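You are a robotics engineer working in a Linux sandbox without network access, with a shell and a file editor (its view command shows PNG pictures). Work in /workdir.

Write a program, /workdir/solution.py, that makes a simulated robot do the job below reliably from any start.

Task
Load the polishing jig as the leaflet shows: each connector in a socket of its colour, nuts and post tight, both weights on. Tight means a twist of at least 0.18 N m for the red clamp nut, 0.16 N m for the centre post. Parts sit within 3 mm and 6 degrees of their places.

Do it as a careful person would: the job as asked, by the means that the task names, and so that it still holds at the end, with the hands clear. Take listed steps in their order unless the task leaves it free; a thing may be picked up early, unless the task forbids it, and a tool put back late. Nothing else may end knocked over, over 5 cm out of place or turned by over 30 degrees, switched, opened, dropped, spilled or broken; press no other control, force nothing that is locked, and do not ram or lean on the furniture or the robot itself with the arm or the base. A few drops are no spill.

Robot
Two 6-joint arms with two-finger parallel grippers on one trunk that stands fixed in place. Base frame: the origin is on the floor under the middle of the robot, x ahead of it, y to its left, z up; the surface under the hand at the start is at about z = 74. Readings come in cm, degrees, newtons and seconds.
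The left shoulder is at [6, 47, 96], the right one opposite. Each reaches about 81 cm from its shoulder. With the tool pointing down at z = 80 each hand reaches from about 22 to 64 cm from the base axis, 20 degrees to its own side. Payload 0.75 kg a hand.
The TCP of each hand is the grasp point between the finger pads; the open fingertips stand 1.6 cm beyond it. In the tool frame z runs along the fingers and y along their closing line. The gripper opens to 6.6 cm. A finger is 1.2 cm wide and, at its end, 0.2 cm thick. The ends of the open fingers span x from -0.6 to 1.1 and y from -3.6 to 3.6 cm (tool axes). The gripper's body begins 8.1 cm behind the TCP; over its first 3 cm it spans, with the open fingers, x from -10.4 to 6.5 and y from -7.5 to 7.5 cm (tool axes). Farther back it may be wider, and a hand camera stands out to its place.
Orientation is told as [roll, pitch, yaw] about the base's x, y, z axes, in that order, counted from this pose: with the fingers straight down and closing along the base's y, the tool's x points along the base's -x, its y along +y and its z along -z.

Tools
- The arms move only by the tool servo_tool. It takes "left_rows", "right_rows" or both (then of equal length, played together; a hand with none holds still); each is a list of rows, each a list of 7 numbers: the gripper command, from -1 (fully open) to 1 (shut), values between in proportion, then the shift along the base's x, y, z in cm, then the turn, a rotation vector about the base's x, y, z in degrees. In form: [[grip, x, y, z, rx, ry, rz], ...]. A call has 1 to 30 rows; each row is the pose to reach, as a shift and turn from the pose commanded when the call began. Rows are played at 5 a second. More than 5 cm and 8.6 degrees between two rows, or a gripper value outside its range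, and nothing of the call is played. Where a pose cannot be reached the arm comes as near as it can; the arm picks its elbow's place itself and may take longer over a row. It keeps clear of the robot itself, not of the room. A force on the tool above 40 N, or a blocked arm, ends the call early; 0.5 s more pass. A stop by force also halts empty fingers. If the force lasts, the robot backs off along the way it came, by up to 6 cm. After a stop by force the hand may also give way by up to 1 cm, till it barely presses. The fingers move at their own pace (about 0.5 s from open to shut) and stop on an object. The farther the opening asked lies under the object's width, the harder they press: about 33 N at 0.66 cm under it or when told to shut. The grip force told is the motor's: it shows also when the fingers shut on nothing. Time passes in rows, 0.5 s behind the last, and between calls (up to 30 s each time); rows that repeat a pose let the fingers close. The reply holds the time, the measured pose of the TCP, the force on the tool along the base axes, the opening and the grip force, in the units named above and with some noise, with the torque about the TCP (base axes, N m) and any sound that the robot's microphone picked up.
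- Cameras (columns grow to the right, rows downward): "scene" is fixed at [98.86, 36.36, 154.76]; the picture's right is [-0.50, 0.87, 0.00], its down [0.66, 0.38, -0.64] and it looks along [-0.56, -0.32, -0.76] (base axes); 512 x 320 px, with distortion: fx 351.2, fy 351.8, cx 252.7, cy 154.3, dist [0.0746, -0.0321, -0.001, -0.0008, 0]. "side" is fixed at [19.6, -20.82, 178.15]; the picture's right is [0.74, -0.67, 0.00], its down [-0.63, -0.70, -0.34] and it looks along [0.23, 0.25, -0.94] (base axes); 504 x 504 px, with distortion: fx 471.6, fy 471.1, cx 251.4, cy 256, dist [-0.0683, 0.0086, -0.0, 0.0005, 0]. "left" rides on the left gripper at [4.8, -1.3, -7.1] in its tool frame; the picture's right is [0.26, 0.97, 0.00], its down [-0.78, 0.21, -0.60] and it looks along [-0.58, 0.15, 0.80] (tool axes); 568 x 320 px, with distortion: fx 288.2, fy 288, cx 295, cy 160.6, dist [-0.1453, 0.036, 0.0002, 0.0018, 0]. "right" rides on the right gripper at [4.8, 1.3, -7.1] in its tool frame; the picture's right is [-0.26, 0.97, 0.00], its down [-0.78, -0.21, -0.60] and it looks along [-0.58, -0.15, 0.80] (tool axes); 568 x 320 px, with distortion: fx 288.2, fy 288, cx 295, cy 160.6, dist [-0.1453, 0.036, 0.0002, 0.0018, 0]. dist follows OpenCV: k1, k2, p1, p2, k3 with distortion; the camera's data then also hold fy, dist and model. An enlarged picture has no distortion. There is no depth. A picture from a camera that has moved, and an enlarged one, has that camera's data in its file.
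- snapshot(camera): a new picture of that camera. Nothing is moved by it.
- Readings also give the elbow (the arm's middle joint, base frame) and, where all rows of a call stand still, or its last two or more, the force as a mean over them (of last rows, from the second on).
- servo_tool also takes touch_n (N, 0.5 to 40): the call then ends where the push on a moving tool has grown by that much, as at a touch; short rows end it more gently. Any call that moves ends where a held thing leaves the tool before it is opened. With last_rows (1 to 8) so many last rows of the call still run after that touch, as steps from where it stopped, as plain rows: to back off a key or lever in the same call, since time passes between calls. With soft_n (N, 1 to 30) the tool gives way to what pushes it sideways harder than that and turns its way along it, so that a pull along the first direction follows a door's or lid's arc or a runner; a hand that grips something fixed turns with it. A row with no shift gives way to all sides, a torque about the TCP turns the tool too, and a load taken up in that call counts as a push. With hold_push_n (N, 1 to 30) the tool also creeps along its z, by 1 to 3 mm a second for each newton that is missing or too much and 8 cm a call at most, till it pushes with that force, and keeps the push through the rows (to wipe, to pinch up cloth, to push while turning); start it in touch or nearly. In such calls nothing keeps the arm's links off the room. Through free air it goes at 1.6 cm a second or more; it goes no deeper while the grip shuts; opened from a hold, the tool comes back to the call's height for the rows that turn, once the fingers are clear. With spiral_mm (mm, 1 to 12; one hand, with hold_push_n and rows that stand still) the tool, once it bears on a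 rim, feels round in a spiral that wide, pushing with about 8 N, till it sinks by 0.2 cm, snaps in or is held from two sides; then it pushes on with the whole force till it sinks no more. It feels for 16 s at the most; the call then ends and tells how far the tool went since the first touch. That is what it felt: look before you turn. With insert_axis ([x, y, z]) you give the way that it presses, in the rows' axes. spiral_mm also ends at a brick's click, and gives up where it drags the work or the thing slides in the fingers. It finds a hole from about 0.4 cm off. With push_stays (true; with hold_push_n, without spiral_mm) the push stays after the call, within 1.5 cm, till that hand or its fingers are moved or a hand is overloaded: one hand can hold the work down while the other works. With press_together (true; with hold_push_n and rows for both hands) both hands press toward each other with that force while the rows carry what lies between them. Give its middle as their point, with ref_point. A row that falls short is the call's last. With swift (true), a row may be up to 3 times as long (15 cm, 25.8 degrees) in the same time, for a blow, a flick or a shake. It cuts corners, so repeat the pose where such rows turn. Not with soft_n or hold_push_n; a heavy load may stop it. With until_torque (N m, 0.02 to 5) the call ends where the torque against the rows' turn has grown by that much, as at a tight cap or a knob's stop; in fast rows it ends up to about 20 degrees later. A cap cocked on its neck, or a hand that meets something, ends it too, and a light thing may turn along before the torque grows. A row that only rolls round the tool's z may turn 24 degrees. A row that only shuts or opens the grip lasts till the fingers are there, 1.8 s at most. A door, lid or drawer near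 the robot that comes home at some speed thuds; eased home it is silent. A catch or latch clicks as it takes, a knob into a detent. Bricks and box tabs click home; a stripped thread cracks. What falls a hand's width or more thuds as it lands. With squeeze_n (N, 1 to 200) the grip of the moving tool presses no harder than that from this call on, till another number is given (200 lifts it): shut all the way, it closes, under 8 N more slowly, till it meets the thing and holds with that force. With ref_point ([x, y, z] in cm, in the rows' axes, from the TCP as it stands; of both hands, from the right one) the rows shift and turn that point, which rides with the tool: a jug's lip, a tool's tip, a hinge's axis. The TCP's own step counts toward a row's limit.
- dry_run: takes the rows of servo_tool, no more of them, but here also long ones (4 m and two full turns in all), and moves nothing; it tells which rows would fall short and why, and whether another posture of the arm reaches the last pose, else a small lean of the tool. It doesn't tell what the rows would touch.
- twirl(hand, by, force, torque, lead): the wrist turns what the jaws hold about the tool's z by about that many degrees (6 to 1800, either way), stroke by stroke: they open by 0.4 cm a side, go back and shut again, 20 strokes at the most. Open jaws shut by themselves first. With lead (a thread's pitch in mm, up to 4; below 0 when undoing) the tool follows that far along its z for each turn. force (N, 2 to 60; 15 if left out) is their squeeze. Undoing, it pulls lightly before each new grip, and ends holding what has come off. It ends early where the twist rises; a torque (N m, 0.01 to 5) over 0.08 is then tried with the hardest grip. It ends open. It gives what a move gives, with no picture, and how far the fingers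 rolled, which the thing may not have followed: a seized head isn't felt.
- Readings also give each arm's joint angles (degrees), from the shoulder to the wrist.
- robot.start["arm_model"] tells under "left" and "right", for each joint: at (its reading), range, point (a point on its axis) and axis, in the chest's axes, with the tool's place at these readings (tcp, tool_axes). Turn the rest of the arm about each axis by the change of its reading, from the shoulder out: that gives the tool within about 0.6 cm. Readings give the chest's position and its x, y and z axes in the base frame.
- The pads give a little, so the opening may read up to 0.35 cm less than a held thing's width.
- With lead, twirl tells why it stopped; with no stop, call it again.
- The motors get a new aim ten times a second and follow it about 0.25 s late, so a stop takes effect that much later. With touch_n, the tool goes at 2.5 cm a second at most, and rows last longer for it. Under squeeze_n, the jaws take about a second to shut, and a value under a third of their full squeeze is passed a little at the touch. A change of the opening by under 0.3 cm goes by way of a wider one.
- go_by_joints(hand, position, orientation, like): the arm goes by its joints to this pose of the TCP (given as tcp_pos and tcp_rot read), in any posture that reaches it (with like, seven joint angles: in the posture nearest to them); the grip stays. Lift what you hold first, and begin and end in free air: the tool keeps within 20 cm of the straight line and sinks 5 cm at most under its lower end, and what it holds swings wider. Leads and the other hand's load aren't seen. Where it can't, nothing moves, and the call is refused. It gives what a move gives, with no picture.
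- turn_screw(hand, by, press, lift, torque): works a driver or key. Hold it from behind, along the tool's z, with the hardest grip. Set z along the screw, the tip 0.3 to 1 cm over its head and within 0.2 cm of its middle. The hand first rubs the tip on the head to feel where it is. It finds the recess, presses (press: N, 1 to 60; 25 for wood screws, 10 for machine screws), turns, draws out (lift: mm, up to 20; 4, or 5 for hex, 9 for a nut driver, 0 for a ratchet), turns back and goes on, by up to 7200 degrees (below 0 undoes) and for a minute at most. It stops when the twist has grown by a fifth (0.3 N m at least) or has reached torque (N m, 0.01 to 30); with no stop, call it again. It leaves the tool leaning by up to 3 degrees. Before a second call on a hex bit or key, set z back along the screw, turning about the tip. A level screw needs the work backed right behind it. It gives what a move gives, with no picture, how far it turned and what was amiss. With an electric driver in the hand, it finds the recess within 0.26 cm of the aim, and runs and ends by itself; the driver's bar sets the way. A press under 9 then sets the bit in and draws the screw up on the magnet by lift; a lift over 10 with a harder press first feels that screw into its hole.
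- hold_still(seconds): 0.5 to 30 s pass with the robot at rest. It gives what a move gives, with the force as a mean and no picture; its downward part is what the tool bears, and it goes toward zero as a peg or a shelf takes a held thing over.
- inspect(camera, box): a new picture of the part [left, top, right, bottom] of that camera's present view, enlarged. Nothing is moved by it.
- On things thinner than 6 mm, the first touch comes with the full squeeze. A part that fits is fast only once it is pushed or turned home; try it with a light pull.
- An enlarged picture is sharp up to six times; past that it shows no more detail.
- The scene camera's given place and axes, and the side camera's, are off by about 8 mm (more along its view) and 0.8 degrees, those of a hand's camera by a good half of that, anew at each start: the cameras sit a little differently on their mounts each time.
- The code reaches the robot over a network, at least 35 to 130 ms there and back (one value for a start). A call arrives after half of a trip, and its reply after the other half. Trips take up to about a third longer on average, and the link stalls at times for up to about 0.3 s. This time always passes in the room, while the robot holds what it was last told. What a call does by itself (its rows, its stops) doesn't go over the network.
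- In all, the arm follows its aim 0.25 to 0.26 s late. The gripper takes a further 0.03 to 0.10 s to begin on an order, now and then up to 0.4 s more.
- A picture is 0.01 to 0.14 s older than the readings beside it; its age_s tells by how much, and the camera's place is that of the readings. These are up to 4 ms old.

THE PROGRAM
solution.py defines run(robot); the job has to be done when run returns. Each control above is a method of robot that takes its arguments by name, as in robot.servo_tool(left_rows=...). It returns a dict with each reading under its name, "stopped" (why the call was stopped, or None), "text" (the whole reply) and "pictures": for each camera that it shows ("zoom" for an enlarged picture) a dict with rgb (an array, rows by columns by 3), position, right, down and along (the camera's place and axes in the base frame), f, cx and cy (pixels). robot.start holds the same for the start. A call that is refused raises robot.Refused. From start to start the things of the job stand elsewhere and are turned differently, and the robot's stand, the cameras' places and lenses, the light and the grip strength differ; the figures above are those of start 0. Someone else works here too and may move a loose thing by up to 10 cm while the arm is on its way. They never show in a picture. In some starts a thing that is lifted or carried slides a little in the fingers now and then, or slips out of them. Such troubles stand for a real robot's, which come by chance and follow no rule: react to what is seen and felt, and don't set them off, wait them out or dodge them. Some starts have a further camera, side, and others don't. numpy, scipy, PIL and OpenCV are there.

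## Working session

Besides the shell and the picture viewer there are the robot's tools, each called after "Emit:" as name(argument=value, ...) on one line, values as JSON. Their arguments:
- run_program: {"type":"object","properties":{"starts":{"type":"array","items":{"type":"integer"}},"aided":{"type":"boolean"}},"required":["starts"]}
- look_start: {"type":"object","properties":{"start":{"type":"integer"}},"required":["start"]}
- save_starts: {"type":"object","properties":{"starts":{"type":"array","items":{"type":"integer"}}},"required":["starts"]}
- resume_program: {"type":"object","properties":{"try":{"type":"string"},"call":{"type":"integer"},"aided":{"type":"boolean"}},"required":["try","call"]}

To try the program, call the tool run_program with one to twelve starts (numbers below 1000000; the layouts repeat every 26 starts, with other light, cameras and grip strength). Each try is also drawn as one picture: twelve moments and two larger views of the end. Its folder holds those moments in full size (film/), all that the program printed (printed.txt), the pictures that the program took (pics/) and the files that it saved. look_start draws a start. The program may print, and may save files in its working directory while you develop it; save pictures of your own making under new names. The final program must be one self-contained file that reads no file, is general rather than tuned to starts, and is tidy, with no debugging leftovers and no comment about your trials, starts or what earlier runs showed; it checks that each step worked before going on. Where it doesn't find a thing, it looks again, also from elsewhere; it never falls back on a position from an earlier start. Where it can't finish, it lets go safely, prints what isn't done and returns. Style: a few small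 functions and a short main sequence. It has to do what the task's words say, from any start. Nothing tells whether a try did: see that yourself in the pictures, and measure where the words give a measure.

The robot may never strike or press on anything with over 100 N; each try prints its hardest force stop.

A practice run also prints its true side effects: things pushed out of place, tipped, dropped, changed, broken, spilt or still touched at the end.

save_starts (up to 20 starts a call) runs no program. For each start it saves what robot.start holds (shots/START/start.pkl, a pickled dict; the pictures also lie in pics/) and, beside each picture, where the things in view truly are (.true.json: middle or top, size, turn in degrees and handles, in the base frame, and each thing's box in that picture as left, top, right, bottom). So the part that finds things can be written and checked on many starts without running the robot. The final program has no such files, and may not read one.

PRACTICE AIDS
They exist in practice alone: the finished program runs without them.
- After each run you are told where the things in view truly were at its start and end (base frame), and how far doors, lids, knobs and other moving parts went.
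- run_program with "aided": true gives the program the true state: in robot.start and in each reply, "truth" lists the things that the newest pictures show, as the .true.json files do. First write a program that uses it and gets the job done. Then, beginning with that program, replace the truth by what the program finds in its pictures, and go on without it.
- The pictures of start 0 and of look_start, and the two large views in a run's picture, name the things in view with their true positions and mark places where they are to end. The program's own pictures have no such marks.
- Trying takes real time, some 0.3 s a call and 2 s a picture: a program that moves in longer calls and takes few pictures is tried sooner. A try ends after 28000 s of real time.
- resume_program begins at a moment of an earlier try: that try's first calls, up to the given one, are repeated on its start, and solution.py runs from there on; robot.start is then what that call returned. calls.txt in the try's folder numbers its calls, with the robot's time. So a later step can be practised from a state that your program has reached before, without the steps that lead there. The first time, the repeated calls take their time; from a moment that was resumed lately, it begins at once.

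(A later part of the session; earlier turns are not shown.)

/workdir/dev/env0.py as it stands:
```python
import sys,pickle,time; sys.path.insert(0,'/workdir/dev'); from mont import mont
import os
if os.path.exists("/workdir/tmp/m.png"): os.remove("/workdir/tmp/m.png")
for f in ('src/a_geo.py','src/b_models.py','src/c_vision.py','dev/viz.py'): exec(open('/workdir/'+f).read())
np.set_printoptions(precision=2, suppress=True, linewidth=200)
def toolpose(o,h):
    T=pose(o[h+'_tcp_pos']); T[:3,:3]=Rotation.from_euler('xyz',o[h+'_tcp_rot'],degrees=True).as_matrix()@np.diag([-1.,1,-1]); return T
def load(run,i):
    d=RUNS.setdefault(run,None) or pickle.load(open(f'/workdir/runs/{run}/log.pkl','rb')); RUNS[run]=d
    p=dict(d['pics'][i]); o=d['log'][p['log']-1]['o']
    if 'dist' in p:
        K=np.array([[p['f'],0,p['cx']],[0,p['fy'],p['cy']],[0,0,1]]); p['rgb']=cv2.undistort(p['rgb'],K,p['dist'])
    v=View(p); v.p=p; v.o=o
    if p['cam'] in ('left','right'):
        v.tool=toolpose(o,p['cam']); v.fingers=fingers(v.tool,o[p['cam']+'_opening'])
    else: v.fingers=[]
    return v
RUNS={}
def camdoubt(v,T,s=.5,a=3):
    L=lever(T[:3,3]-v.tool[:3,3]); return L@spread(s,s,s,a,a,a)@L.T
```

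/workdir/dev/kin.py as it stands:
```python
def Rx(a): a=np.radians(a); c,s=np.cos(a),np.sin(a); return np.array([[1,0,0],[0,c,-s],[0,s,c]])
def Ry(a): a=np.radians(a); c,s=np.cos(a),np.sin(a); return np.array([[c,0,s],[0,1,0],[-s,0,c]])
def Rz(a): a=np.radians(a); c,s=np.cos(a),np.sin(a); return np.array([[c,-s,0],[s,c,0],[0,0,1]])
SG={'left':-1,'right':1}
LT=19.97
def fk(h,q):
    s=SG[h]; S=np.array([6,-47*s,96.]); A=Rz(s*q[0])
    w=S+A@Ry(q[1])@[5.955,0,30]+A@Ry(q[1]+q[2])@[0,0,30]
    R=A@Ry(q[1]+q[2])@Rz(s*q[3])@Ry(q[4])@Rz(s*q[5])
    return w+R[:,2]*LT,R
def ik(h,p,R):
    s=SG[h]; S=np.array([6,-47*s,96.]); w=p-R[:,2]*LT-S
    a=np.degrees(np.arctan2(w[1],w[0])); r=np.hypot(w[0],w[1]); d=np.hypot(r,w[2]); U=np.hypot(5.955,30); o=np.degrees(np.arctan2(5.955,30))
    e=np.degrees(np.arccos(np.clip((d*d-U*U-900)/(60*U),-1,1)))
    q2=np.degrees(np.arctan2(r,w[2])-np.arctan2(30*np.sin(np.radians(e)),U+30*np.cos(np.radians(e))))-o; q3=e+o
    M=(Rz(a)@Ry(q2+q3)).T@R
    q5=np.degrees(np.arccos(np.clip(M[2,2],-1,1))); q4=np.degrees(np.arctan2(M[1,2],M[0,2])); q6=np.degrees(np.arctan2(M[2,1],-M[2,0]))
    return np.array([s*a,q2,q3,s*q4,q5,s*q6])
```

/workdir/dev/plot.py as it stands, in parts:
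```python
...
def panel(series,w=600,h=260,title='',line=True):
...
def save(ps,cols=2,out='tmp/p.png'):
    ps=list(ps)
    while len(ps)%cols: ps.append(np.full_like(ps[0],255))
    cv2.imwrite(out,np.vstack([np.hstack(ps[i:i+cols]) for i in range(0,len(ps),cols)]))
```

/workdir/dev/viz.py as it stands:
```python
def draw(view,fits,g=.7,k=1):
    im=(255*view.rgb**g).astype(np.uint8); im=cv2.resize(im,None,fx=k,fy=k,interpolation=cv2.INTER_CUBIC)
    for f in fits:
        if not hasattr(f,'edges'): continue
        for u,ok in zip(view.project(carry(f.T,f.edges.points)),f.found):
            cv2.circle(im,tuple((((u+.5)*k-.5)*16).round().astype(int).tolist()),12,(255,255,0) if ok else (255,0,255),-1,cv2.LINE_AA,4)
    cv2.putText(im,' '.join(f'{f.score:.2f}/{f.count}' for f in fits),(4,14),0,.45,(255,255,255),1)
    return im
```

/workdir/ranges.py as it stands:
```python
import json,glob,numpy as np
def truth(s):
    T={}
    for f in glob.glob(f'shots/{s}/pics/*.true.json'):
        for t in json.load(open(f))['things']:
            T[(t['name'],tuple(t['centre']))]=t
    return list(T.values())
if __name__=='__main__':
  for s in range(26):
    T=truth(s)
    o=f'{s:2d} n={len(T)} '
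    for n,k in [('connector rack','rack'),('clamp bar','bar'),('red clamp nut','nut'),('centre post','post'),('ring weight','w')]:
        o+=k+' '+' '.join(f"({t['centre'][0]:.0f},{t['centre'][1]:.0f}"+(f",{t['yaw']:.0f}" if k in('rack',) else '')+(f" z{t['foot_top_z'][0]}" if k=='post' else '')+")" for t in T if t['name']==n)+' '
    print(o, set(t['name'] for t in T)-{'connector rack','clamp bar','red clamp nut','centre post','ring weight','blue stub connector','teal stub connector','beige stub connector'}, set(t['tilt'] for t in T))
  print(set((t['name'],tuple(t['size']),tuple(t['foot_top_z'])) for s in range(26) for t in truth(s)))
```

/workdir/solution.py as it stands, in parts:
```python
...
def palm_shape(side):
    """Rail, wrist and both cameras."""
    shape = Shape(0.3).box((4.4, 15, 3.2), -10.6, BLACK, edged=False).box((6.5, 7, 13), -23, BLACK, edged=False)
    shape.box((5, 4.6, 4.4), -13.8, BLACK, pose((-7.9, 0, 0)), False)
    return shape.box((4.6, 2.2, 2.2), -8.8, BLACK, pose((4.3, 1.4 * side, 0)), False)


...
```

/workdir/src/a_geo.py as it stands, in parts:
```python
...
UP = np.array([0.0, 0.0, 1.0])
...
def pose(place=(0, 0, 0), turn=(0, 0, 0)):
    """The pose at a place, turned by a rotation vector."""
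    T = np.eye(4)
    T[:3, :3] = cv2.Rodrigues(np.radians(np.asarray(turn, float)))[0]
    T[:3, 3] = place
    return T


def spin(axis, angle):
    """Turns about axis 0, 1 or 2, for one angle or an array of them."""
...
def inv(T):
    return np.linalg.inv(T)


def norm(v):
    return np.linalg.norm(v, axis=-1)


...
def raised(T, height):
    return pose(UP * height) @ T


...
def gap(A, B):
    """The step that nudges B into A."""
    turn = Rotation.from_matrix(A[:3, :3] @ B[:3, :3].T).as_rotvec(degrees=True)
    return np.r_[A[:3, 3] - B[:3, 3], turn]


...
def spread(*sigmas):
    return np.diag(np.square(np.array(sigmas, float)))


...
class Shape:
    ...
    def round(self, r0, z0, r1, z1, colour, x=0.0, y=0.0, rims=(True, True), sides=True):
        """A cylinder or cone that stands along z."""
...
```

```bash
cd /workdir; PYTHONPATH=$PYTHONPATH:. python3 tmp/a.py | sed 's/np.float64//g'
```

```text
011_start0 left off [-0.5   0.29  0.03  1.43  2.45 -1.18] toolp [-0.01  0.04  0.19] toolr [0.22 0.36 0.1 ] basep [0.65 0.07 0.19] baser [ 0.24 -0.33] 
011_start0 right off [-0.43 -0.62 -0.19  1.68 -3.59 -2.76] toolp [-0.05  0.01  0.17] toolr [ 0.03  0.15 -0.24] basep [-1.07 -0.39  0.38] baser [-0.9   0.53] 
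011_start4 left off [ 0.09 -0.09  0.41 -0.6  -0.91 -1.33] toolp [-0.08 -0.07  0.11] toolr [-0.04  1.13  0.11] basep [-0.09 -0.07  0.18] baser [ 0.26 -0.09] 
011_start4 right off [-0.42 -0.12 -0.11  1.82 -0.21 -0.53] toolp [-0.05  0.01  0.2 ] toolr [-0.08  0.44 -0.05] basep [-0.06 -0.22  0.11] baser [-0.28  0.02] 
['off', 'toolp', 'toolr', 'basep', 'baser'] [0.321, 0.287, 0.286, 0.089, 0.093, 0.077]
['off', 'toolp', 'toolr', 'basep', 'baser', 'sag'] [0.365, 0.343, 0.321, 0.09, 0.099, 0.077]
['off', 'toolp', 'toolr', 'basep', 'baser', 'gain'] [0.387, 0.32, 0.271, 0.117, 0.094, 0.092]
011_start0 left off [-0.49  0.33  0.05  1.43  2.44 -1.17] toolp [-0.    0.04  0.1 ] toolr [0.22 0.37 0.1 ] basep [ 0.75 -0.01  0.15] baser [ 0.2  -0.37] link [-0.08 -0.06] 
011_start0 right off [-0.4  -0.67 -0.08  1.74 -3.63 -2.75] toolp [-0.01  0.02 -0.16] toolr [ 0.04  0.15 -0.24] basep [-0.59  0.05  0.26] baser [-0.94  0.48] link [-0.34 -0.29] 
011_start4 left off [ 0.1  -0.16  0.5  -0.61 -0.94 -1.32] toolp [-0.05 -0.06 -0.05] toolr [-0.04  1.13  0.11] basep [ 0.14 -0.36  0.13] baser [ 0.26 -0.08] link [-0.19 -0.14] 
011_start4 right off [-0.44  0.03 -0.05  1.82 -0.3  -0.55] toolp [-0.04  0.    0.04] toolr [-0.1   0.45 -0.05] basep [ 0.08 -0.07  0.11] baser [-0.2 -0.1] link [-0.17 -0.09] 
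['off', 'toolp', 'toolr', 'basep', 'baser', 'link'] [0.308, 0.276, 0.24, 0.088, 0.09, 0.079]
['off', 'toolp', 'toolr', 'basep', 'baser', 'link', 'sag'] [0.368, 0.307, 0.268, 0.09, 0.095, 0.077]
['off', 'toolp', 'toolr', 'basep', 'baser', 'link', 'sag', 'gain'] [0.41, 0.328, 0.26, 0.113, 0.097, 0.084]
['off', 'toolp', 'toolr', 'basep', 'sag'] [0.386, 0.412, 0.414, 0.13, 0.149, 0.081]
['off', 'toolp', 'toolr', 'link', 'sag'] [0.406, 0.363, 0.476, 0.185, 0.15, 0.087]
0 [((70.1), 'mp nut', [61.9, -4.7]), ((62.4), 'mp nut', [55.7, -9.3])]
1 [((71.4), 'mp nut', [63.7, -4.9]), ((66.5), 'mp bar', [62.8, 12.4])]
2 [((66.7), 'mp bar', [72.4, 40.2]), ((65.4), 'weight', [61.1, -11.7])]
3 [((68.0), 'mp nut', [62.5, -9.1]), ((66.2), 'mp bar', [69.1, 27.1])]
4 [((63.1), 'weight', [68.3, -37.0]), ((60.8), 'e post', [60.2, -19.5])]
5 [((72.0), 'mp nut', [73.2, -21.1]), ((69.7), 'mp bar', [63.4, -7.5])]
6 [((63.4), 'e post', [61.3, -16.0]), ((62.5), 'nector', [58.6, 13.2])]
7 [((69.8), 'mp bar', [65.2, 10.1]), ((64.8), 'weight', [61.0, -12.8])]
8 [((65.9), 'mp bar', [62.1, 12.5]), ((65.4), 'weight', [61.9, -13.0])]
9 [((69.4), 'e post', [63.9, -8.7]), ((66.8), 'mp nut', [59.0, 6.4])]
10 [((70.0), 'weight', [61.8, -4.8]), ((63.6), ' plate', [51.0, 2.0])]
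11 [((71.7), 'mp nut', [61.2, -1.3]), ((70.9), 'mp nut', [62.3, 3.9])]
12 [((71.3), 'mp nut', [69.1, 13.9]), ((66.5), 'mp bar', [71.2, 34.1])]
13 [((69.4), 'weight', [67.2, -14.3]), ((64.7), 'mp nut', [68.1, -29.0])]
14 [((70.0), 'mp bar', [63.1, 6.5]), ((67.5), 'mp bar', [62.9, -10.7])]
15 [((72.0), 'mp bar', [66.8, -8.4]), ((70.1), 'mp nut', [62.4, 5.3])]
16 [((70.9), 'mp bar', [60.4, 1.6]), ((68.8), 'mp nut', [61.0, -5.7])]
17 [((67.3), 'mp nut', [65.5, -15.5]), ((62.9), 'mp bar', [62.0, 18.4])]
18 [((68.4), 'weight', [73.3, -35.0]), ((66.8), 'mp bar', [62.7, -11.7])]
19 [((71.5), 'mp nut', [63.4, -4.4]), ((65.5), 'weight', [61.1, 11.6])]
20 [((66.3), 'e post', [60.5, -9.3]), ((63.6), ' plate', [51.0, 2.0])]
21 [((66.8), 'mp bar', [57.8, 4.8]), ((59.4), 'mp nut', [65.3, -51.2])]
22 [((69.8), 'e post', [62.0, -5.3]), ((65.9), 'mp bar', [69.1, 28.1])]
23 [((69.5), 'weight', [70.6, -21.3]), ((59.9), 'mp nut', [55.0, -12.6])]
24 [((69.5), 'mp bar', [64.1, 8.9]), ((65.0), 'mp nut', [65.3, -20.3])]
25 [((72.2), 'mp nut', [62.9, 2.5]), ((70.0), 'weight', [62.4, -5.6])]
```

View /workdir/tmp/m2.png

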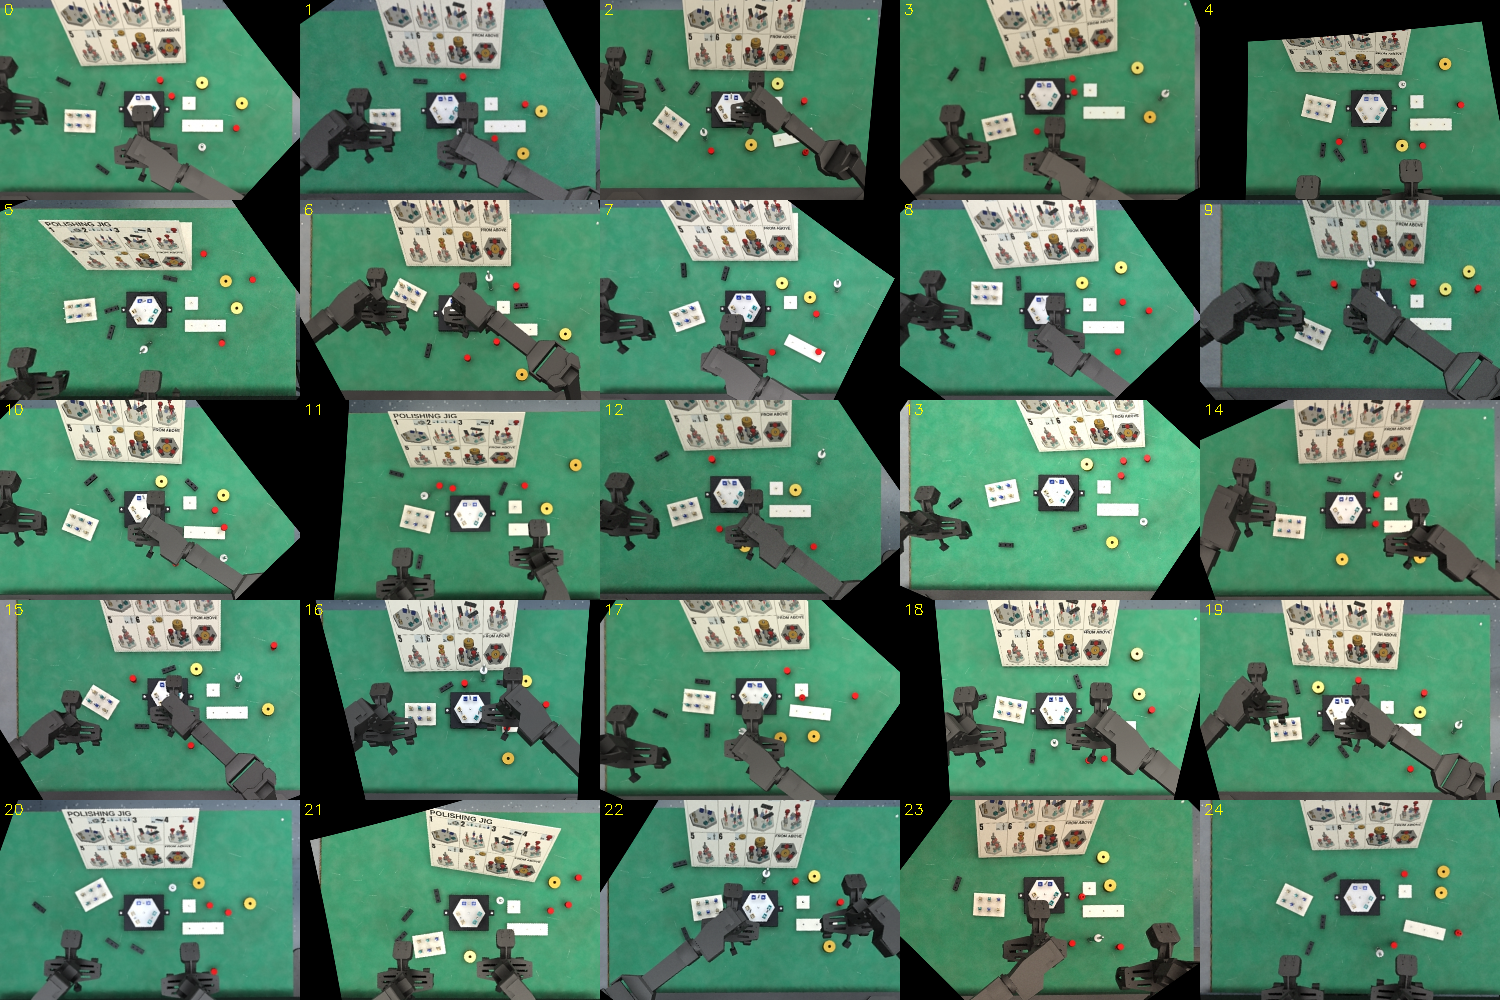

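```bash
cd /workdir; python3 - <<'E'
s=open('src/a_geo.py').read()
s=s.replace('''    turn = Rotation.from_matrix(A[:3, :3] @ B[:3, :3].T).as_rotvec(degrees=True)
    return np.r_[A[:3, 3] - B[:3, 3], turn]''','''    turn = Rotation.from_matrix(A[..., :3, :3] @ np.swapaxes(B[..., :3, :3], -1, -2)).as_rotvec(degrees=True)
    return np.concatenate([A[..., :3, 3] - B[..., :3, 3], turn], axis=-1)''')
open('src/a_geo.py','w').write(s)
E
cat > src/d_arm.py <<'E'


# ---------------------------------------------------------------- the arms

class Trouble(Exception):
    """A step did not work."""


DOWN = np.diag([-1.0, 1, -1, 1])
RANGES = np.array([(-120, 120), (-50, 69.3), (14, 160), (-150, 150), (13, 115), (-168, 168)])
SETS = np.array(list(product((0, 1), repeat=6)))
JITTER = np.array([0.09, 0.25, 0.25, 0.12, 0.15, 0.15])


class Linkage:
    """An arm's geometry. Its errors are six joint offsets, two link lengths, the tool's pose and the foot's."""

    SIGMAS = np.array([1.0, 1.0, 1.0, 2, 2, 2, 0.2, 0.2, 0.12, 0.12, 0.2, 0.3, 0.7, 0.3, 0.7, 0.7, 0.4, 0.5, 0.5, 0.1])

    def __init__(self, side, errors=np.zeros(20)):
        self.errors, self.offsets = errors, errors[:6]
        self.signs = np.array([side, 1, 1, side, 1, side])
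        self.upper, self.fore = np.array([5.955, 0, 30 + errors[6]]), 30 + errors[7]
        self.hand = pose((0, 0, 19.97)) @ pose(errors[8:11], errors[11:14])
        self.foot = pose(errors[14:17] + (6, -47 * side, 96), errors[17:])

    def frames(self, joints):
        """The forearm's frame at the wrist, and the tool's."""
        q = np.moveaxis((joints + self.offsets) * self.signs, -1, 0)
        elbow = self.foot @ spin(2, q[0]) @ spin(1, q[1]) @ pose(self.upper) @ spin(1, q[2])
        wrist = elbow @ pose((0, 0, self.fore)) @ spin(2, q[3])
        return wrist, wrist @ spin(1, q[4]) @ spin(2, q[5]) @ self.hand

    def tool(self, joints):
        return self.frames(joints)[1]

    def joints(self, tool):
        """Joint angles for tool poses; a pose out of reach gives an elbow angle outside its range."""
        T = inv(self.foot) @ tool @ inv(self.hand)
        x, y, z = np.moveaxis(T[..., :3, 3], -1, 0)
        upper, crank = norm(self.upper), np.arctan2(self.upper[0], self.upper[2])
        bend = np.arccos(np.clip((x * x + y * y + z * z - upper ** 2 - self.fore ** 2) / (2 * upper * self.fore), -1, 1))
        rise = np.arctan2(np.hypot(x, y), z) - np.arctan2(self.fore * np.sin(bend), upper + self.fore * np.cos(bend))
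        waist, shoulder, elbow = np.degrees([np.arctan2(y, x), rise - crank, bend + crank])
        M = spin(1, -shoulder - elbow) @ spin(2, -waist) @ T
        wrist = np.degrees([np.arctan2(M[..., 1, 2], M[..., 0, 2]), np.arccos(np.clip(M[..., 2, 2], -1, 1)),
                            np.arctan2(M[..., 2, 1], -M[..., 2, 0])])
        return np.stack([waist, shoulder, elbow, *wrist], axis=-1) * self.signs - self.offsets

    def room(self, tool):
        """How many degrees the joint nearest to a limit has left at these poses."""
        q = self.joints(tool)
        return np.minimum(q - RANGES[:, 0], RANGES[:, 1] - q).min(axis=-1)


class Arm:
    """One arm: what it is told (aim), what it reads (joints), and where its tool truly is."""

    def __init__(self, robot, name):
        self.robot, self.name, self.side = robot, name, 1 if name == "right" else -1
        self.told, self.true = Linkage(self.side), Linkage(self.side)
        self.doubt = spread(*Linkage.SIGMAS)
        self.palm = palm_shape(self.side)
        self.lags = np.array([[-0.15, -1.95, -0.9, -0.15, -0.2, -0.15], [0.2, -0.25, 0.15, 0.15, 0.2, 0.2]])
        self.heading, self.grip = np.zeros(6, int), -1.0
        self.read(robot.start)
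        self.aim = self.joints

    def read(self, reply):
        T = pose(reply[self.name + "_tcp_pos"])
        T[:3, :3] = Rotation.from_euler("xyz", reply[self.name + "_tcp_rot"], degrees=True).as_matrix()
        self.joints, self.opening = self.told.joints(T @ DOWN), reply[self.name + "_opening"]
        self.reply = reply

    @property
    def tool(self):
        return self.true.tool(self.joints)

    def swing(self, joints):
        """Go by the joints, through free air; afterwards the aim is known for sure."""
        T = self.told.tool(joints)
        angles = Rotation.from_matrix((T @ DOWN)[:3, :3]).as_euler("xyz", degrees=True)
        self.read(self.robot.go_by_joints(hand=self.name, position=T[:3, 3].tolist(), orientation=angles.tolist(),
                                          like=np.insert(joints, 2, 0).tolist()))
        self.aim = joints

    def play(self, aims, **options):
        """Send joint aims as rows, with more rows between any two that lie too far apart. Tells what stopped it."""
        rows = []
        for a, b in zip([self.aim, *aims], aims):
            step = gap(self.told.tool(b), self.told.tool(a))
            count = int(max(norm(step[:3]) / 4.2, norm(step[3:]) / 7.5, np.abs(b - a).max() / 12)) + 1
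            rows += list(np.linspace(a, b, count + 1)[1:])
        for first in range(0, len(rows), 30):
            some = np.array(rows[first:first + 30])
            steps = gap(self.told.tool(some), self.told.tool(self.aim))
            self.read(self.robot.servo_tool(**{self.name + "_rows": np.insert(steps, 0, self.grip, 1).tolist()}, **options))
            self.aim = self.joints if self.reply["stopped"] else some[-1]
            if self.reply["stopped"]:
                return self.reply["stopped"]
        return None

    def lag(self, joints, heading):
        """How far the aim must lead each joint to keep it moving down (0) or up (1) its range."""
        lag = self.lags[heading, range(6)]
        lag[1] -= 0.022 * np.clip(joints[1], 0, 45) * (heading[1] == 0)
        return lag

    def follow(self, path, **options):
        """Move through joint angles, one row each, with the aim leading by what friction holds back."""
        aims, last = [], self.joints
        for joints in path:
            moving = np.abs(joints - last) > 0.1
            self.heading = np.where(moving, joints > last, self.heading)
            last = np.where(moving, joints, last)
            aims.append(np.minimum(joints + self.lag(joints, self.heading), RANGES[:, 1] + 0.6))
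        return self.play(aims, **options)

    def trim(self, goal, point, slack, learn=True):
        """One small move toward a tool pose, by only those joints whose jitter is worth it."""
        here = self.tool @ point
        moves = gap(self.true.tool(self.joints + 0.01 * np.eye(6)) @ point, here).T / 0.01 / slack[:, None]
        miss = gap(goal @ point, here) / slack
        A = moves * SETS[:, None]
        steps = np.linalg.solve(A.transpose(0, 2, 1) @ A + 0.05 * np.eye(6), (miss @ A)[..., None])
        best = (norm((A @ steps)[..., 0] - miss) ** 2 + SETS @ (norm(moves.T) * JITTER) ** 2).argmin()
        used, target = SETS[best] > 0, self.joints + steps[best, :, 0]
        self.heading = np.where(used, target > self.joints, self.heading)
        lead = self.lag(target, self.heading)
        aim = np.minimum(target + np.where(used, lead, 0.7 * lead + 0.3 * self.lag(target, 1 - self.heading)), RANGES[:, 1] + 0.6)
        self.play([aim + (self.aim - aim) * k for k in ((0.3, 0.08, 0) if np.abs(aim - self.aim).max() > 0.8 else (0,))])
        if learn:
            self.lags[self.heading, range(6)] += 0.5 * used * np.clip(target - self.joints, -0.4, 0.4)
        return used
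E
cat > dev/hook.py <<'E'

import pickle,time,os
np.set_printoptions(precision=2, suppress=True, linewidth=200)
LOG=[];PICS=[]
class Spy:
    def __init__(s,r): s.r=r; s.start=r.start; s.Refused=r.Refused; s.n=0
    def __getattr__(s,k):
        f=getattr(s.r,k)
        def g(**kw):
            o=f(**kw); s.n+=1
            LOG.append(dict(call=k,kw=kw,o={a:b for a,b in o.items() if a!='pictures'}))
            return o
        return g
def dump(**kw): pickle.dump(dict(log=LOG,pics=PICS,**kw),open('log.pkl','wb'))
E
cat > dev/e6.py <<'E'
REC=[]
def run(robot):
    try: run1(Spy(robot))
    finally: dump(rec=REC)
def run1(robot):
    rng=np.random.default_rng(int(robot.start['left_tcp_pos'][0]*100))
    arms=[Arm(robot,h) for h in ('left','right')]
    for a in arms: a.swing(a.told.joints(pose((36,-44*a.side,100))@DOWN))
    a=arms[rng.integers(2)]
    slack=np.array([.05,.05,.2,1.2,1.2,1.5])
    for i in range(12):
        while True:
            P=np.array([rng.uniform(46,60),rng.uniform(-8,8),90]); h0=np.degrees(np.arctan2(P[1]+47*a.side,P[0]-6)); th=rng.uniform(10,50)
            P[2]=79; P[:2]=[6,-47*a.side]+spin(2,-25*a.side if i%2 else -10*a.side)[:2,:2]@(P[:2]-[6,-47*a.side])
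            P[2]=90
            T=pose(P)@spin(2,h0-17*a.side+rng.uniform(-30,30))@spin(1,-th)@DOWN
            if a.true.room(T)>2 and a.true.room(raised(T,5))>2: break
        point=inv(T)@pose(P-UP*2.5)
        q=a.true.joints(raised(T,5)); n=int(np.abs(q-a.joints).max()/5)+2
        a.follow(np.linspace(a.joints,q,n)[1:])
        a.follow(a.true.joints(np.array([raised(T,z) for z in (4,3,2,1.2,.6,.25,.08,0)])))
        E=[gap(a.tool@point,T@point)]
        for k in range(8):
            G=raised(T,-.3*max(0,k-3))
            q0=a.joints; c0=a.aim
            u=a.trim(G,point,slack); E.append(gap(a.tool@point,G@point)); REC.append(dict(q0=q0,c0=c0,q=a.joints,c=a.aim,u=u,k=k,e=E[-1],e0=E[-2],hd=a.heading.copy()))
        E=np.array(E); print(i,'xy',norm(E[:,:2])*10,'z',E[[0,4,8],2]*10,'r',norm(E[[0,4,8],3:]))
    print(a.lags)
E
cat > mk.sh <<'E'
#!/bin/bash
cat src/*.py dev/hook.py "$@" > solution.py; python3 -m py_compile solution.py
E
chmod +x mk.sh; ./mk.sh dev/e6.py
```

```text
(no output)
```

Emit:
run_program(starts=[0,4], aided=true)

```text
start 0: the program ran to its end; ended at 171 s after 122 calls; force stops 0; side effects: none; picture: runs/012_start0/film.png
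truly, at the start (base frame, cm): blue stub connector middle [44.1, 27.7, 76.9], turned -92.0 degrees; blue stub connector middle [48.0, 24.0, 76.9], turned -92.0 degrees; clamp bar middle [26.8, 18.7, 74.4], turned -125.0 degrees; beige stub connector middle [44.0, 24.1, 76.9], turned -92.0 degrees; beige stub connector middle [48.2, 31.2, 76.9], turned -92.0 degrees; clamp bar middle [62.1, 34.4, 74.4], turned -115.0 degrees; teal stub connector middle [44.2, 31.3, 76.9], turned -92.0 degrees; teal stub connector middle [48.1, 27.6, 76.9], turned -92.0 degrees; clamp bar middle [59.2, 19.3, 74.4], turned 163.0 degrees; ring weight middle [61.5, -21.2, 74.7], turned -85.0 degrees; ring weight middle [53.3, -37.1, 74.7], turned 66.0 degrees; red clamp nut middle [61.9, -4.7, 75.4], turned 28.0 degrees; red clamp nut middle [43.1, -34.7, 75.4], turned -76.0 degrees; red clamp nut middle [55.7, -9.3, 75.4], turned -154.0 degrees; centre post middle [34.7, -21.3, 79.8], turned -75.0 degrees; connector rack middle [46.1, 27.7, 74.7], turned -92.0 degrees
truly, at the end (base frame, cm): blue stub connector middle [44.1, 27.7, 76.9], turned -92.0 degrees; blue stub connector middle [48.0, 24.0, 76.9], turned -92.0 degrees; clamp bar middle [26.8, 18.7, 74.4], turned -125.0 degrees; beige stub connector middle [44.0, 24.1, 76.9], turned -92.0 degrees; beige stub connector middle [48.2, 31.2, 76.9], turned -92.0 degrees; clamp bar middle [62.1, 34.4, 74.4], turned -115.0 degrees; teal stub connector middle [44.2, 31.3, 76.9], turned -92.0 degrees; teal stub connector middle [48.1, 27.6, 76.9], turned -92.0 degrees; clamp bar middle [59.2, 19.3, 74.4], turned 163.0 degrees; ring weight middle [61.5, -21.2, 74.7], turned -85.0 degrees; ring weight middle [53.3, -37.1, 74.7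], turned 66.0 degrees; red clamp nut middle [61.9, -4.7, 75.4], turned 28.0 degrees; red clamp nut middle [43.1, -34.7, 75.4], turned -76.0 degrees; red clamp nut middle [55.7, -9.3, 75.4], turned -154.0 degrees; centre post middle [34.7, -21.3, 79.8], turned -75.0 degrees; leaflet middle [78.6, 6.6, 87.3], turned -88.0 degrees
0 xy [2.57 0.63 0.09 1.4  0.61 0.54 1.51 0.79 0.34] z [-4.2  1.2  1.1] r [0.48 0.77 0.79]
1 xy [1.93 0.87 0.55 0.85 1.14 1.37 1.25 0.81 0.88] z [-1.8 -2.   1.7] r [0.37 0.34 0.53]
2 xy [2.75 1.81 0.67 0.33 0.46 1.34 1.79 2.3  1.98] z [-1.6  2.8 -1.5] r [0.41 1.07 1.16]
3 xy [1.44 0.35 0.44 0.43 0.53 0.18 0.1  1.06 2.15] z [-0.7 -1.4  1.9] r [0.08 0.47 0.54]
4 xy [2.48 0.27 0.89 1.4  1.4  1.1  0.83 1.04 1.55] z [-3.5 -0.8 -1.9] r [0.58 1.1  0.55]
5 xy [1.51 1.17 1.15 1.85 0.68 1.05 1.2  2.43 1.85] z [-0.9 -1.3 -0.7] r [0.15 0.8  0.72]
6 xy [2.74 0.75 0.85 0.79 1.6  1.59 1.56 1.52 0.86] z [-5.4 -5.  -1.1] r [0.71 0.32 0.62]
7 xy [2.79 0.91 0.91 0.94 1.07 0.98 1.31 0.6  1.43] z [-2.  -3.1  1.1] r [0.34 0.65 0.37]
8 xy [1.52 1.12 0.14 0.25 0.5  0.31 0.53 1.08 1.39] z [-2.3 -2.8 -1. ] r [0.15 0.45 0.42]
9 xy [2.01 0.79 0.22 0.83 1.08 0.29 1.14 1.16 0.34] z [ 0.2  0.1 -0.1] r [0.21 0.56 0.95]
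10 xy [3.09 2.08 0.86 1.99 1.36 1.42 0.13 0.86 0.94] z [-11.1  -2.9  -0.1] r [1.14 0.82 0.88]
11 xy [2.45 0.75 0.75 1.68 1.63 1.59 0.46 0.63 0.36] z [-2.7 -0.1  1.4] r [0.39 0.75 0.59]
[[-0.15 -2.13 -0.9  -0.32 -0.27 -0.06]
 [ 0.2  -0.37  0.15  0.03  0.19  0.27]]

start 4: the program ran to its end; ended at 155 s after 122 calls; force stops 0; side effects: none; picture: runs/012_start4/film.png
truly, at the start (base frame, cm): blue stub connector middle [49.1, 13.4, 76.9], turned -103.0 degrees; blue stub connector middle [52.1, 8.9, 76.9], turned -103.0 degrees; clamp bar middle [34.5, 11.4, 74.4], turned -7.0 degrees; beige stub connector middle [48.3, 9.9, 76.9], turned -103.0 degrees; beige stub connector middle [53.8, 16.0, 76.9], turned -103.0 degrees; clamp bar middle [32.3, 4.9, 74.4], turned 34.0 degrees; teal stub connector middle [49.9, 16.9, 76.9], turned -103.0 degrees; teal stub connector middle [53.0, 12.4, 76.9], turned -103.0 degrees; clamp bar middle [35.9, -5.2, 74.4], turned 10.0 degrees; ring weight middle [36.3, -20.0, 74.7], turned -43.0 degrees; ring weight middle [68.3, -37.0, 74.7], turned -120.0 degrees; red clamp nut middle [38.2, 4.6, 75.4], turned 99.0 degrees; red clamp nut middle [52.3, -42.6, 75.4], turned -64.0 degrees; red clamp nut middle [36.5, -27.8, 75.4], turned -67.0 degrees; centre post middle [60.2, -19.5, 79.8], turned -50.0 degrees; jig plate middle [51.0, -8.0, 77.5], turned -90.0 degrees
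truly, at the end (base frame, cm): blue stub connector middle [49.1, 13.4, 76.9], turned -103.0 degrees; blue stub connector middle [52.1, 8.9, 76.9], turned -103.0 degrees; clamp bar middle [34.5, 11.4, 74.4], turned -7.0 degrees; beige stub connector middle [48.3, 9.9, 76.9], turned -103.0 degrees; beige stub connector middle [53.8, 16.0, 76.9], turned -103.0 degrees; clamp bar middle [32.3, 4.9, 74.4], turned 34.0 degrees; teal stub connector middle [49.9, 16.9, 76.9], turned -103.0 degrees; teal stub connector middle [53.0, 12.4, 76.9], turned -103.0 degrees; clamp bar middle [35.9, -5.2, 74.4], turned 10.0 degrees; ring weight middle [36.3, -20.0, 74.7], turned -43.0 degrees; ring weight middle [68.3, -37.0, 74.7], turned -120.0 degrees; red clamp nut middle [38.2, 4.6, 75.4], turned 99.0 degrees; red clamp nut middle [52.3, -42.6, 75.4], turned -64.0 degrees; red clamp nut middle [36.5, -27.8, 75.4], turned -67.0 degrees; centre post middle [60.2, -19.5, 79.8], turned -50.0 degrees; post rest middle [53.5, -26.0, 74.8], turned -90.0 degrees
0 xy [1.49 0.2  0.33 0.14 0.27 0.49 0.8  1.44 0.78] z [-2.7 -3.6  1.2] r [0.44 0.37 0.68]
1 xy [2.04 1.31 0.58 0.66 0.83 0.41 0.26 0.88 0.88] z [-2.9 -4.  -2. ] r [0.61 0.75 0.4 ]
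2 xy [1.88 1.23 0.71 0.88 1.14 2.41 1.3  0.37 1.  ] z [-2.9 -1.7  0. ] r [0.42 0.65 0.98]
3 xy [1.98 0.87 0.87 0.4  0.5  1.14 2.14 1.43 0.87] z [-3.4 -2.8  0.6] r [0.56 0.23 0.49]
4 xy [2.15 0.96 0.67 1.02 0.79 0.89 0.6  0.36 1.02] z [-3.9 -3.5 -0.5] r [0.59 0.79 0.96]
5 xy [2.7  0.42 1.13 2.   1.68 1.58 2.45 1.65 1.65] z [-6.7 -2.1 -1.1] r [0.72 0.7  0.36]
6 xy [1.68 0.74 1.04 0.34 0.43 0.58 0.83 1.16 0.58] z [-1.1 -1.9 -1.7] r [0.07 0.86 0.92]
7 xy [2.23 1.3  0.35 0.44 0.07 0.45 0.87 0.84 0.84] z [-5.5 -3.3  2.7] r [1.   0.21 0.74]
8 xy [1.82 0.76 0.69 0.82 0.48 0.22 1.07 0.61 0.86] z [-1.8 -2.5 -0.8] r [0.34 0.76 1.25]
9 xy [1.4  0.94 0.51 1.62 0.97 1.14 1.43 0.76 1.94] z [-3.3 -0.1  0.2] r [0.64 0.43 0.49]
10 xy [3.24 1.36 1.23 1.28 0.67 2.42 0.97 0.66 1.96] z [-2.  -2.8  1.7] r [0.38 1.08 1.11]
11 xy [2.5  1.68 0.83 1.14 1.12 0.96 1.36 0.95 1.89] z [-2.7 -2.8  0.7] r [0.53 0.52 0.76]
[[-0.15 -2.15 -0.9   0.07  0.19 -0.29]
 [ 0.2  -0.11  0.15  0.29  0.03  0.29]]
```

```bash
cd /workdir; cat > tmp/a.py <<'E'
exec(open('dev/env0.py').read()); from plot import *
R=[]
for run in ('012_start0','012_start4'):
    R+=pickle.load(open(f'runs/{run}/log.pkl','rb'))['rec']
for r in R[40:64]: print(r['k'],r['u'].astype(int),'lag0',r['c0']-r['q0'],'push',r['c']-r['q0'],'got',r['q']-r['q0'])
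push=np.array([r['c']-r['q0'] for r in R]); got=np.array([r['q']-r['q0'] for r in R]); dc=np.array([r['c']-r['c0'] for r in R])
solo=np.array([not(r['u'][1] or r['u'][2]) for r in R])
save([panel([(push[solo,j],got[solo,j]),(push[~solo,j],got[~solo,j])],w=450,h=300,title=f'joint {j+1} got vs push',line=False) for j in range(6)],3)
E
python3 tmp/a.py
```

```text
0 [0 0 0 1 1 0] lag0 [-0.04 -0.23 -0.23 -0.31 -0.1   0.42] push [-0.05 -1.08 -0.17  0.45 -0.62  0.08] got [-0.01  0.08  0.17  0.68 -0.64 -0.19]
1 [0 0 0 1 0 0] lag0 [-0.04 -1.16 -0.34 -0.23  0.02  0.27] push [-0.05 -1.08 -0.17 -0.64 -0.01  0.08] got [-0.01 -0.03  0.13 -0.02 -0.1   0.02]
2 [0 0 0 1 1 0] lag0 [-0.03 -1.05 -0.3  -0.62  0.09  0.06] push [-0.05 -1.08 -0.17 -0.83 -0.26  0.08] got [ 0.    0.01  0.32 -1.08 -0.2   0.5 ]
3 [0 1 0 1 1 1] lag0 [-0.05 -1.09 -0.49  0.25 -0.06 -0.42] push [-0.05 -3.06 -0.17  0.56 -0.33 -0.64] got [-0.03 -0.31  0.15  0.86 -0.35 -0.89]
4 [0 0 0 1 0 1] lag0 [-0.01 -2.75 -0.32 -0.3   0.02  0.25] push [-0.05 -2.03 -0.17 -0.39  0.04  0.77] got [ 0.02  0.02  0.24 -0.41 -0.19  0.78]
5 [0 1 0 0 1 1] lag0 [-0.07 -2.05 -0.41  0.02  0.23 -0.01] push [-0.05  0.01 -0.17 -0.09 -0.52 -0.51] got [ 0.05  0.34  0.33 -0.09 -0.68 -0.2 ]
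6 [0 0 0 1 1 1] lag0 [-0.1  -0.34 -0.49 -0.    0.16 -0.31] push [-0.05 -1.07 -0.17 -0.48 -0.16  0.6 ] got [-0.03  0.03  0.38 -0.73 -0.16  0.94]
7 [0 1 0 1 1 1] lag0 [-0.02 -1.11 -0.54  0.25 -0.   -0.35] push [-0.05 -0.02 -0.17  0.07 -0.82 -0.4 ] got [ 0.01  0.12  0.48 -0.1  -0.92 -0.07]
0 [0 0 0 1 1 0] lag0 [-0.19 -0.34 -0.42 -0.03  0.03  0.12] push [-0.05 -1.02 -0.16  0.43 -0.88 -0.21] got [-0.01  0.02  0.09  0.1  -0.96  0.09]
1 [0 1 0 1 0 0] lag0 [-0.04 -1.04 -0.25  0.33  0.08 -0.3 ] push [-0.05 -3.13 -0.16  0.51  0.11 -0.21] got [ 0.01 -0.25  0.24  0.55 -0.03 -0.2 ]
2 [0 0 0 0 1 0] lag0 [-0.05 -2.88 -0.41 -0.04  0.14 -0.01] push [-0.05 -2.07 -0.16  0.07 -0.21 -0.21] got [ 0.01 -0.05  0.14  0.46 -0.3  -0.62]
3 [0 0 0 1 0 0] lag0 [-0.05 -2.02 -0.3  -0.39  0.09  0.41] push [-0.05 -2.07 -0.16 -0.24  0.12 -0.21] got [-0.01  0.05  0.33 -0.34 -0.07 -0.07]
4 [0 0 0 1 1 0] lag0 [-0.04 -2.12 -0.49  0.1   0.19 -0.14] push [-0.05 -2.07 -0.16  0.54 -0.43 -0.21] got [-0.01 -0.07  0.19 -0.16 -0.46  0.31]
5 [0 0 0 1 1 1] lag0 [-0.04 -2.01 -0.36  0.69  0.03 -0.52] push [-0.05 -2.07 -0.16  1.12 -0.17 -0.89] got [-0.01  0.01  0.08  0.38  0.03 -0.43]
6 [0 1 0 1 1 1] lag0 [-0.03 -2.09 -0.24  0.74 -0.2  -0.47] push [-0.05  0.24 -0.16  1.44 -0.71 -1.14] got [ 0.03  0.74  0.19  1.52 -0.66 -1.33]
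7 [0 0 0 1 1 0] lag0 [-0.07 -0.5  -0.35 -0.08 -0.05  0.19] push [-0.05 -1.12 -0.16 -0.14 -0.46 -0.14] got [-0.03  0.04 -0.01  0.1  -0.13 -0.52]
0 [0 0 0 1 1 1] lag0 [ 0.02 -0.28 -0.34  0.03 -0.06  0.08] push [-0.05 -1.08 -0.17  0.94 -0.79 -0.53] got [-0.   -0.05  0.12  0.94 -0.54 -0.62]
1 [0 0 0 1 1 1] lag0 [-0.04 -1.03 -0.29 -0.   -0.25  0.1 ] push [-0.05 -1.08 -0.17 -0.34 -0.45  0.11] got [ 0.    0.01  0.01 -0.   -0.01  0.  ]
2 [0 0 0 1 1 1] lag0 [-0.05 -1.08 -0.17 -0.34 -0.43  0.1 ] push [-0.05 -1.08 -0.17 -0.48 -0.55  0.2 ] got [-0.01  0.04 -0.11 -0.57 -0.1   0.25]
3 [0 0 0 1 0 0] lag0 [-0.04 -1.11 -0.05  0.09 -0.45 -0.05] push [-0.05 -1.08 -0.17  0.48 -0.21 -0.03] got [-0.01  0.02  0.26  0.66 -0.13 -0.15]
4 [0 0 0 1 1 0] lag0 [-0.03 -1.09 -0.42 -0.18 -0.08  0.12] push [-0.05 -1.08 -0.17 -0.38 -0.6  -0.03] got [ 0.01 -0.01  0.08 -0.09 -0.16  0.09]
5 [0 0 0 1 0 1] lag0 [-0.06 -1.07 -0.25 -0.29 -0.45 -0.11] push [-0.05 -1.08 -0.17 -0.5  -0.23  0.32] got [-0.02  0.01  0.14  0.04 -0.06 -0.03]
6 [0 1 0 1 1 1] lag0 [-0.02 -1.09 -0.3  -0.55 -0.17  0.35] push [-0.05  0.18 -0.17 -0.75 -0.99  0.36] got [-0.    0.45  0.18 -0.68 -0.8   0.36]
7 [0 0 0 1 0 1] lag0 [-0.04 -0.27 -0.34 -0.07 -0.19  0.  ] push [-0.05 -1.05 -0.17  0.24 -0.15 -0.21] got [ 0.01  0.06  0.27 -0.19 -0.08  0.12]
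```

```bash
cd /workdir; cat dev/e4.py; cat > tmp/a.py <<'E'
exec(open('dev/env0.py').read()); exec(open('src/d_arm.py').read()); from plot import *
R=[]
for run in ('012_start0','012_start4'):
    R+=[dict(r,run=run) for r in pickle.load(open(f'runs/{run}/log.pkl','rb'))['rec']]
K=Linkage(1)
X=np.array([np.r_[norm(gap(K.tool(r['c']),K.tool(r['c0']))[:3]),norm(gap(K.tool(r['c']),K.tool(r['c0']))[3:]),np.abs(r['q']-r['q0']).max()] for r in R])
print(X[np.argsort(X[:,0])][:40].round(3).tolist())
E
python3 tmp/a.py
```

```text
def run(robot):
    try: run1(robot)
    finally: dump()
def run1(robot):
    L=Arm(robot,'left'); Rr=Arm(robot,'right')
    L.goj([35,40,105],lean(0,0))
    P=np.array([44,-6,90.])
    c=robot.start['pictures']['scene']; v=P+[0,0,6]-c['position']; v/=np.linalg.norm(v)
    z=np.array([0.3,0.3,-1]); z-=v*(z@v); z/=np.linalg.norm(z)
    for y in (np.cross(z,v),-np.cross(z,v),v,-v):
        R=np.c_[np.cross(y,z),y,z]
        if Rr.goj(P,R):
            Rr.show()
            for h,b in ((15,8),(7,3)):
                try: zoom(robot,'scene',Rr.p-Rr.R[:,2]*b,h,'grip')
                except robot.Refused as e: print(e)
    for h,A in (('left',L),('right',Rr)):
        A.goj([42,50*(1 if h=='left' else -1),92],lean(0,0))
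        for g in (-1,-.5,0,.5,.75,1):
            A.go(g=g,hold=4); pic(robot,h,[160,50,420,200],tag=f'fing {A.o[h+"_opening"]}'); pic(robot,h,tag='full')
[[0.017, 0.809, 0.232], [0.017, 0.13, 0.571], [0.017, 0.287, 0.243], [0.024, 0.657, 0.321], [0.025, 0.158, 0.015], [0.026, 0.179, 0.425], [0.03, 0.674, 0.314], [0.03, 0.164, 0.359], [0.032, 0.455, 0.045], [0.033, 0.15, 0.37], [0.036, 0.2, 0.164], [0.036, 0.136, 0.843], [0.038, 0.149, 0.972], [0.041, 0.142, 0.581], [0.042, 0.114, 0.02], [0.042, 0.264, 0.141], [0.042, 0.134, 0.566], [0.044, 0.185, 0.319], [0.044, 0.159, 0.015], [0.047, 0.145, 0.948], [0.051, 0.158, 0.039], [0.051, 0.23, 1.183], [0.051, 0.21, 0.035], [0.051, 0.661, 0.889], [0.052, 0.893, 1.635], [0.052, 0.352, 0.405], [0.052, 0.1, 0.0], [0.052, 0.165, 0.014], [0.056, 0.219, 0.204], [0.056, 0.514, 0.297], [0.057, 0.133, 0.045], [0.059, 0.875, 0.31], [0.061, 0.233, 0.531], [0.061, 0.311, 1.08], [0.062, 0.264, 0.319], [0.063, 0.893, 0.439], [0.065, 0.245, 0.331], [0.069, 0.491, 0.342], [0.07, 0.243, 0.065], [0.072, 0.397, 0.545]]
```

View /workdir/tmp/p.png

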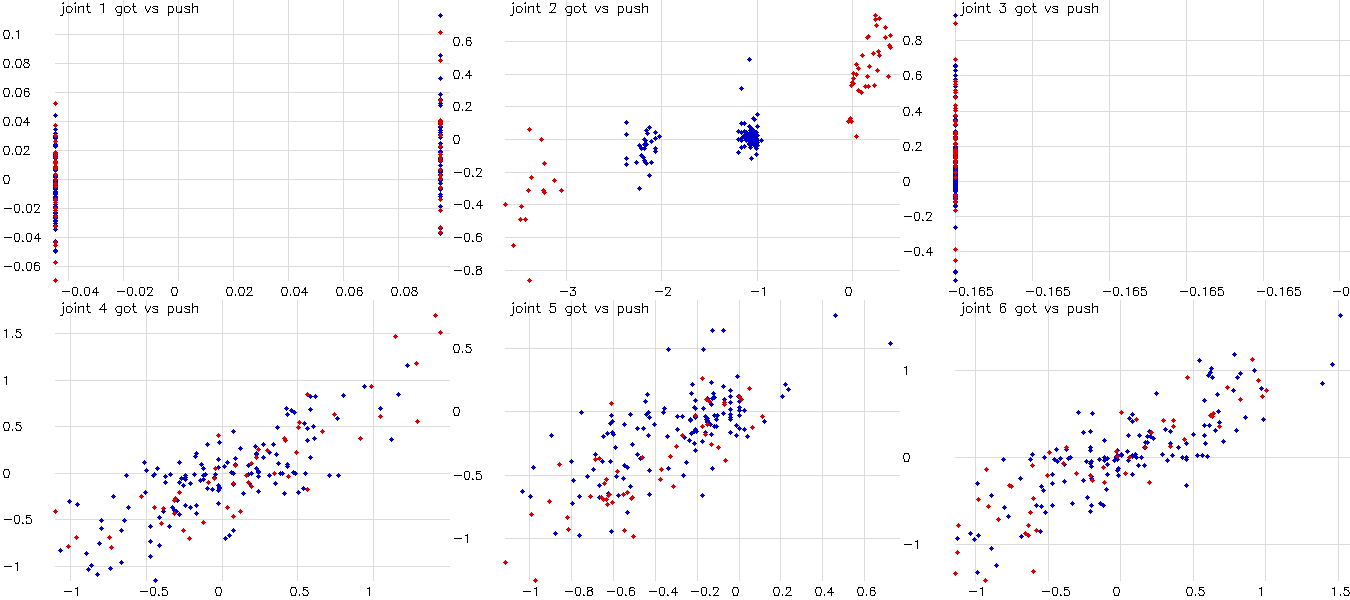

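```bash
cd /workdir; cat > dev/e7.py <<'E'
REC=[]
def run(robot):
    try: run1(Spy(robot))
    finally: dump(rec=REC)
def run1(robot):
    arms=[Arm(robot,h) for h in ('left','right')]
    for a in arms: a.swing(a.told.joints(pose((36,-44*a.side,100))@DOWN))
    a=arms[1]; first=robot.start['left_tcp_pos'][1]>20
    T=pose((53,-4,88))@spin(2,48)@spin(1,-35)@DOWN
    q=a.true.joints(T); a.follow(np.linspace(a.joints,q,25)[1:]); print(q)
    def rec(c,tag): a.play([c]); REC.append(dict(c=a.aim,q=a.joints,tag=tag,t=a.reply['time_s'],qr=a.reply['right_joint angles']))
    for k in range(8): rec(a.aim,'still')
    for j,st in ((4,.08),(3,.1),(0,.05)) if first else ((2,.1),(1,.15),(5,.1)):
        for k in range(50): rec(a.aim+np.eye(6)[j]*st*(1 if k<25 else -1),j)
E
./mk.sh dev/e7.py
```

```text
(no output)
```

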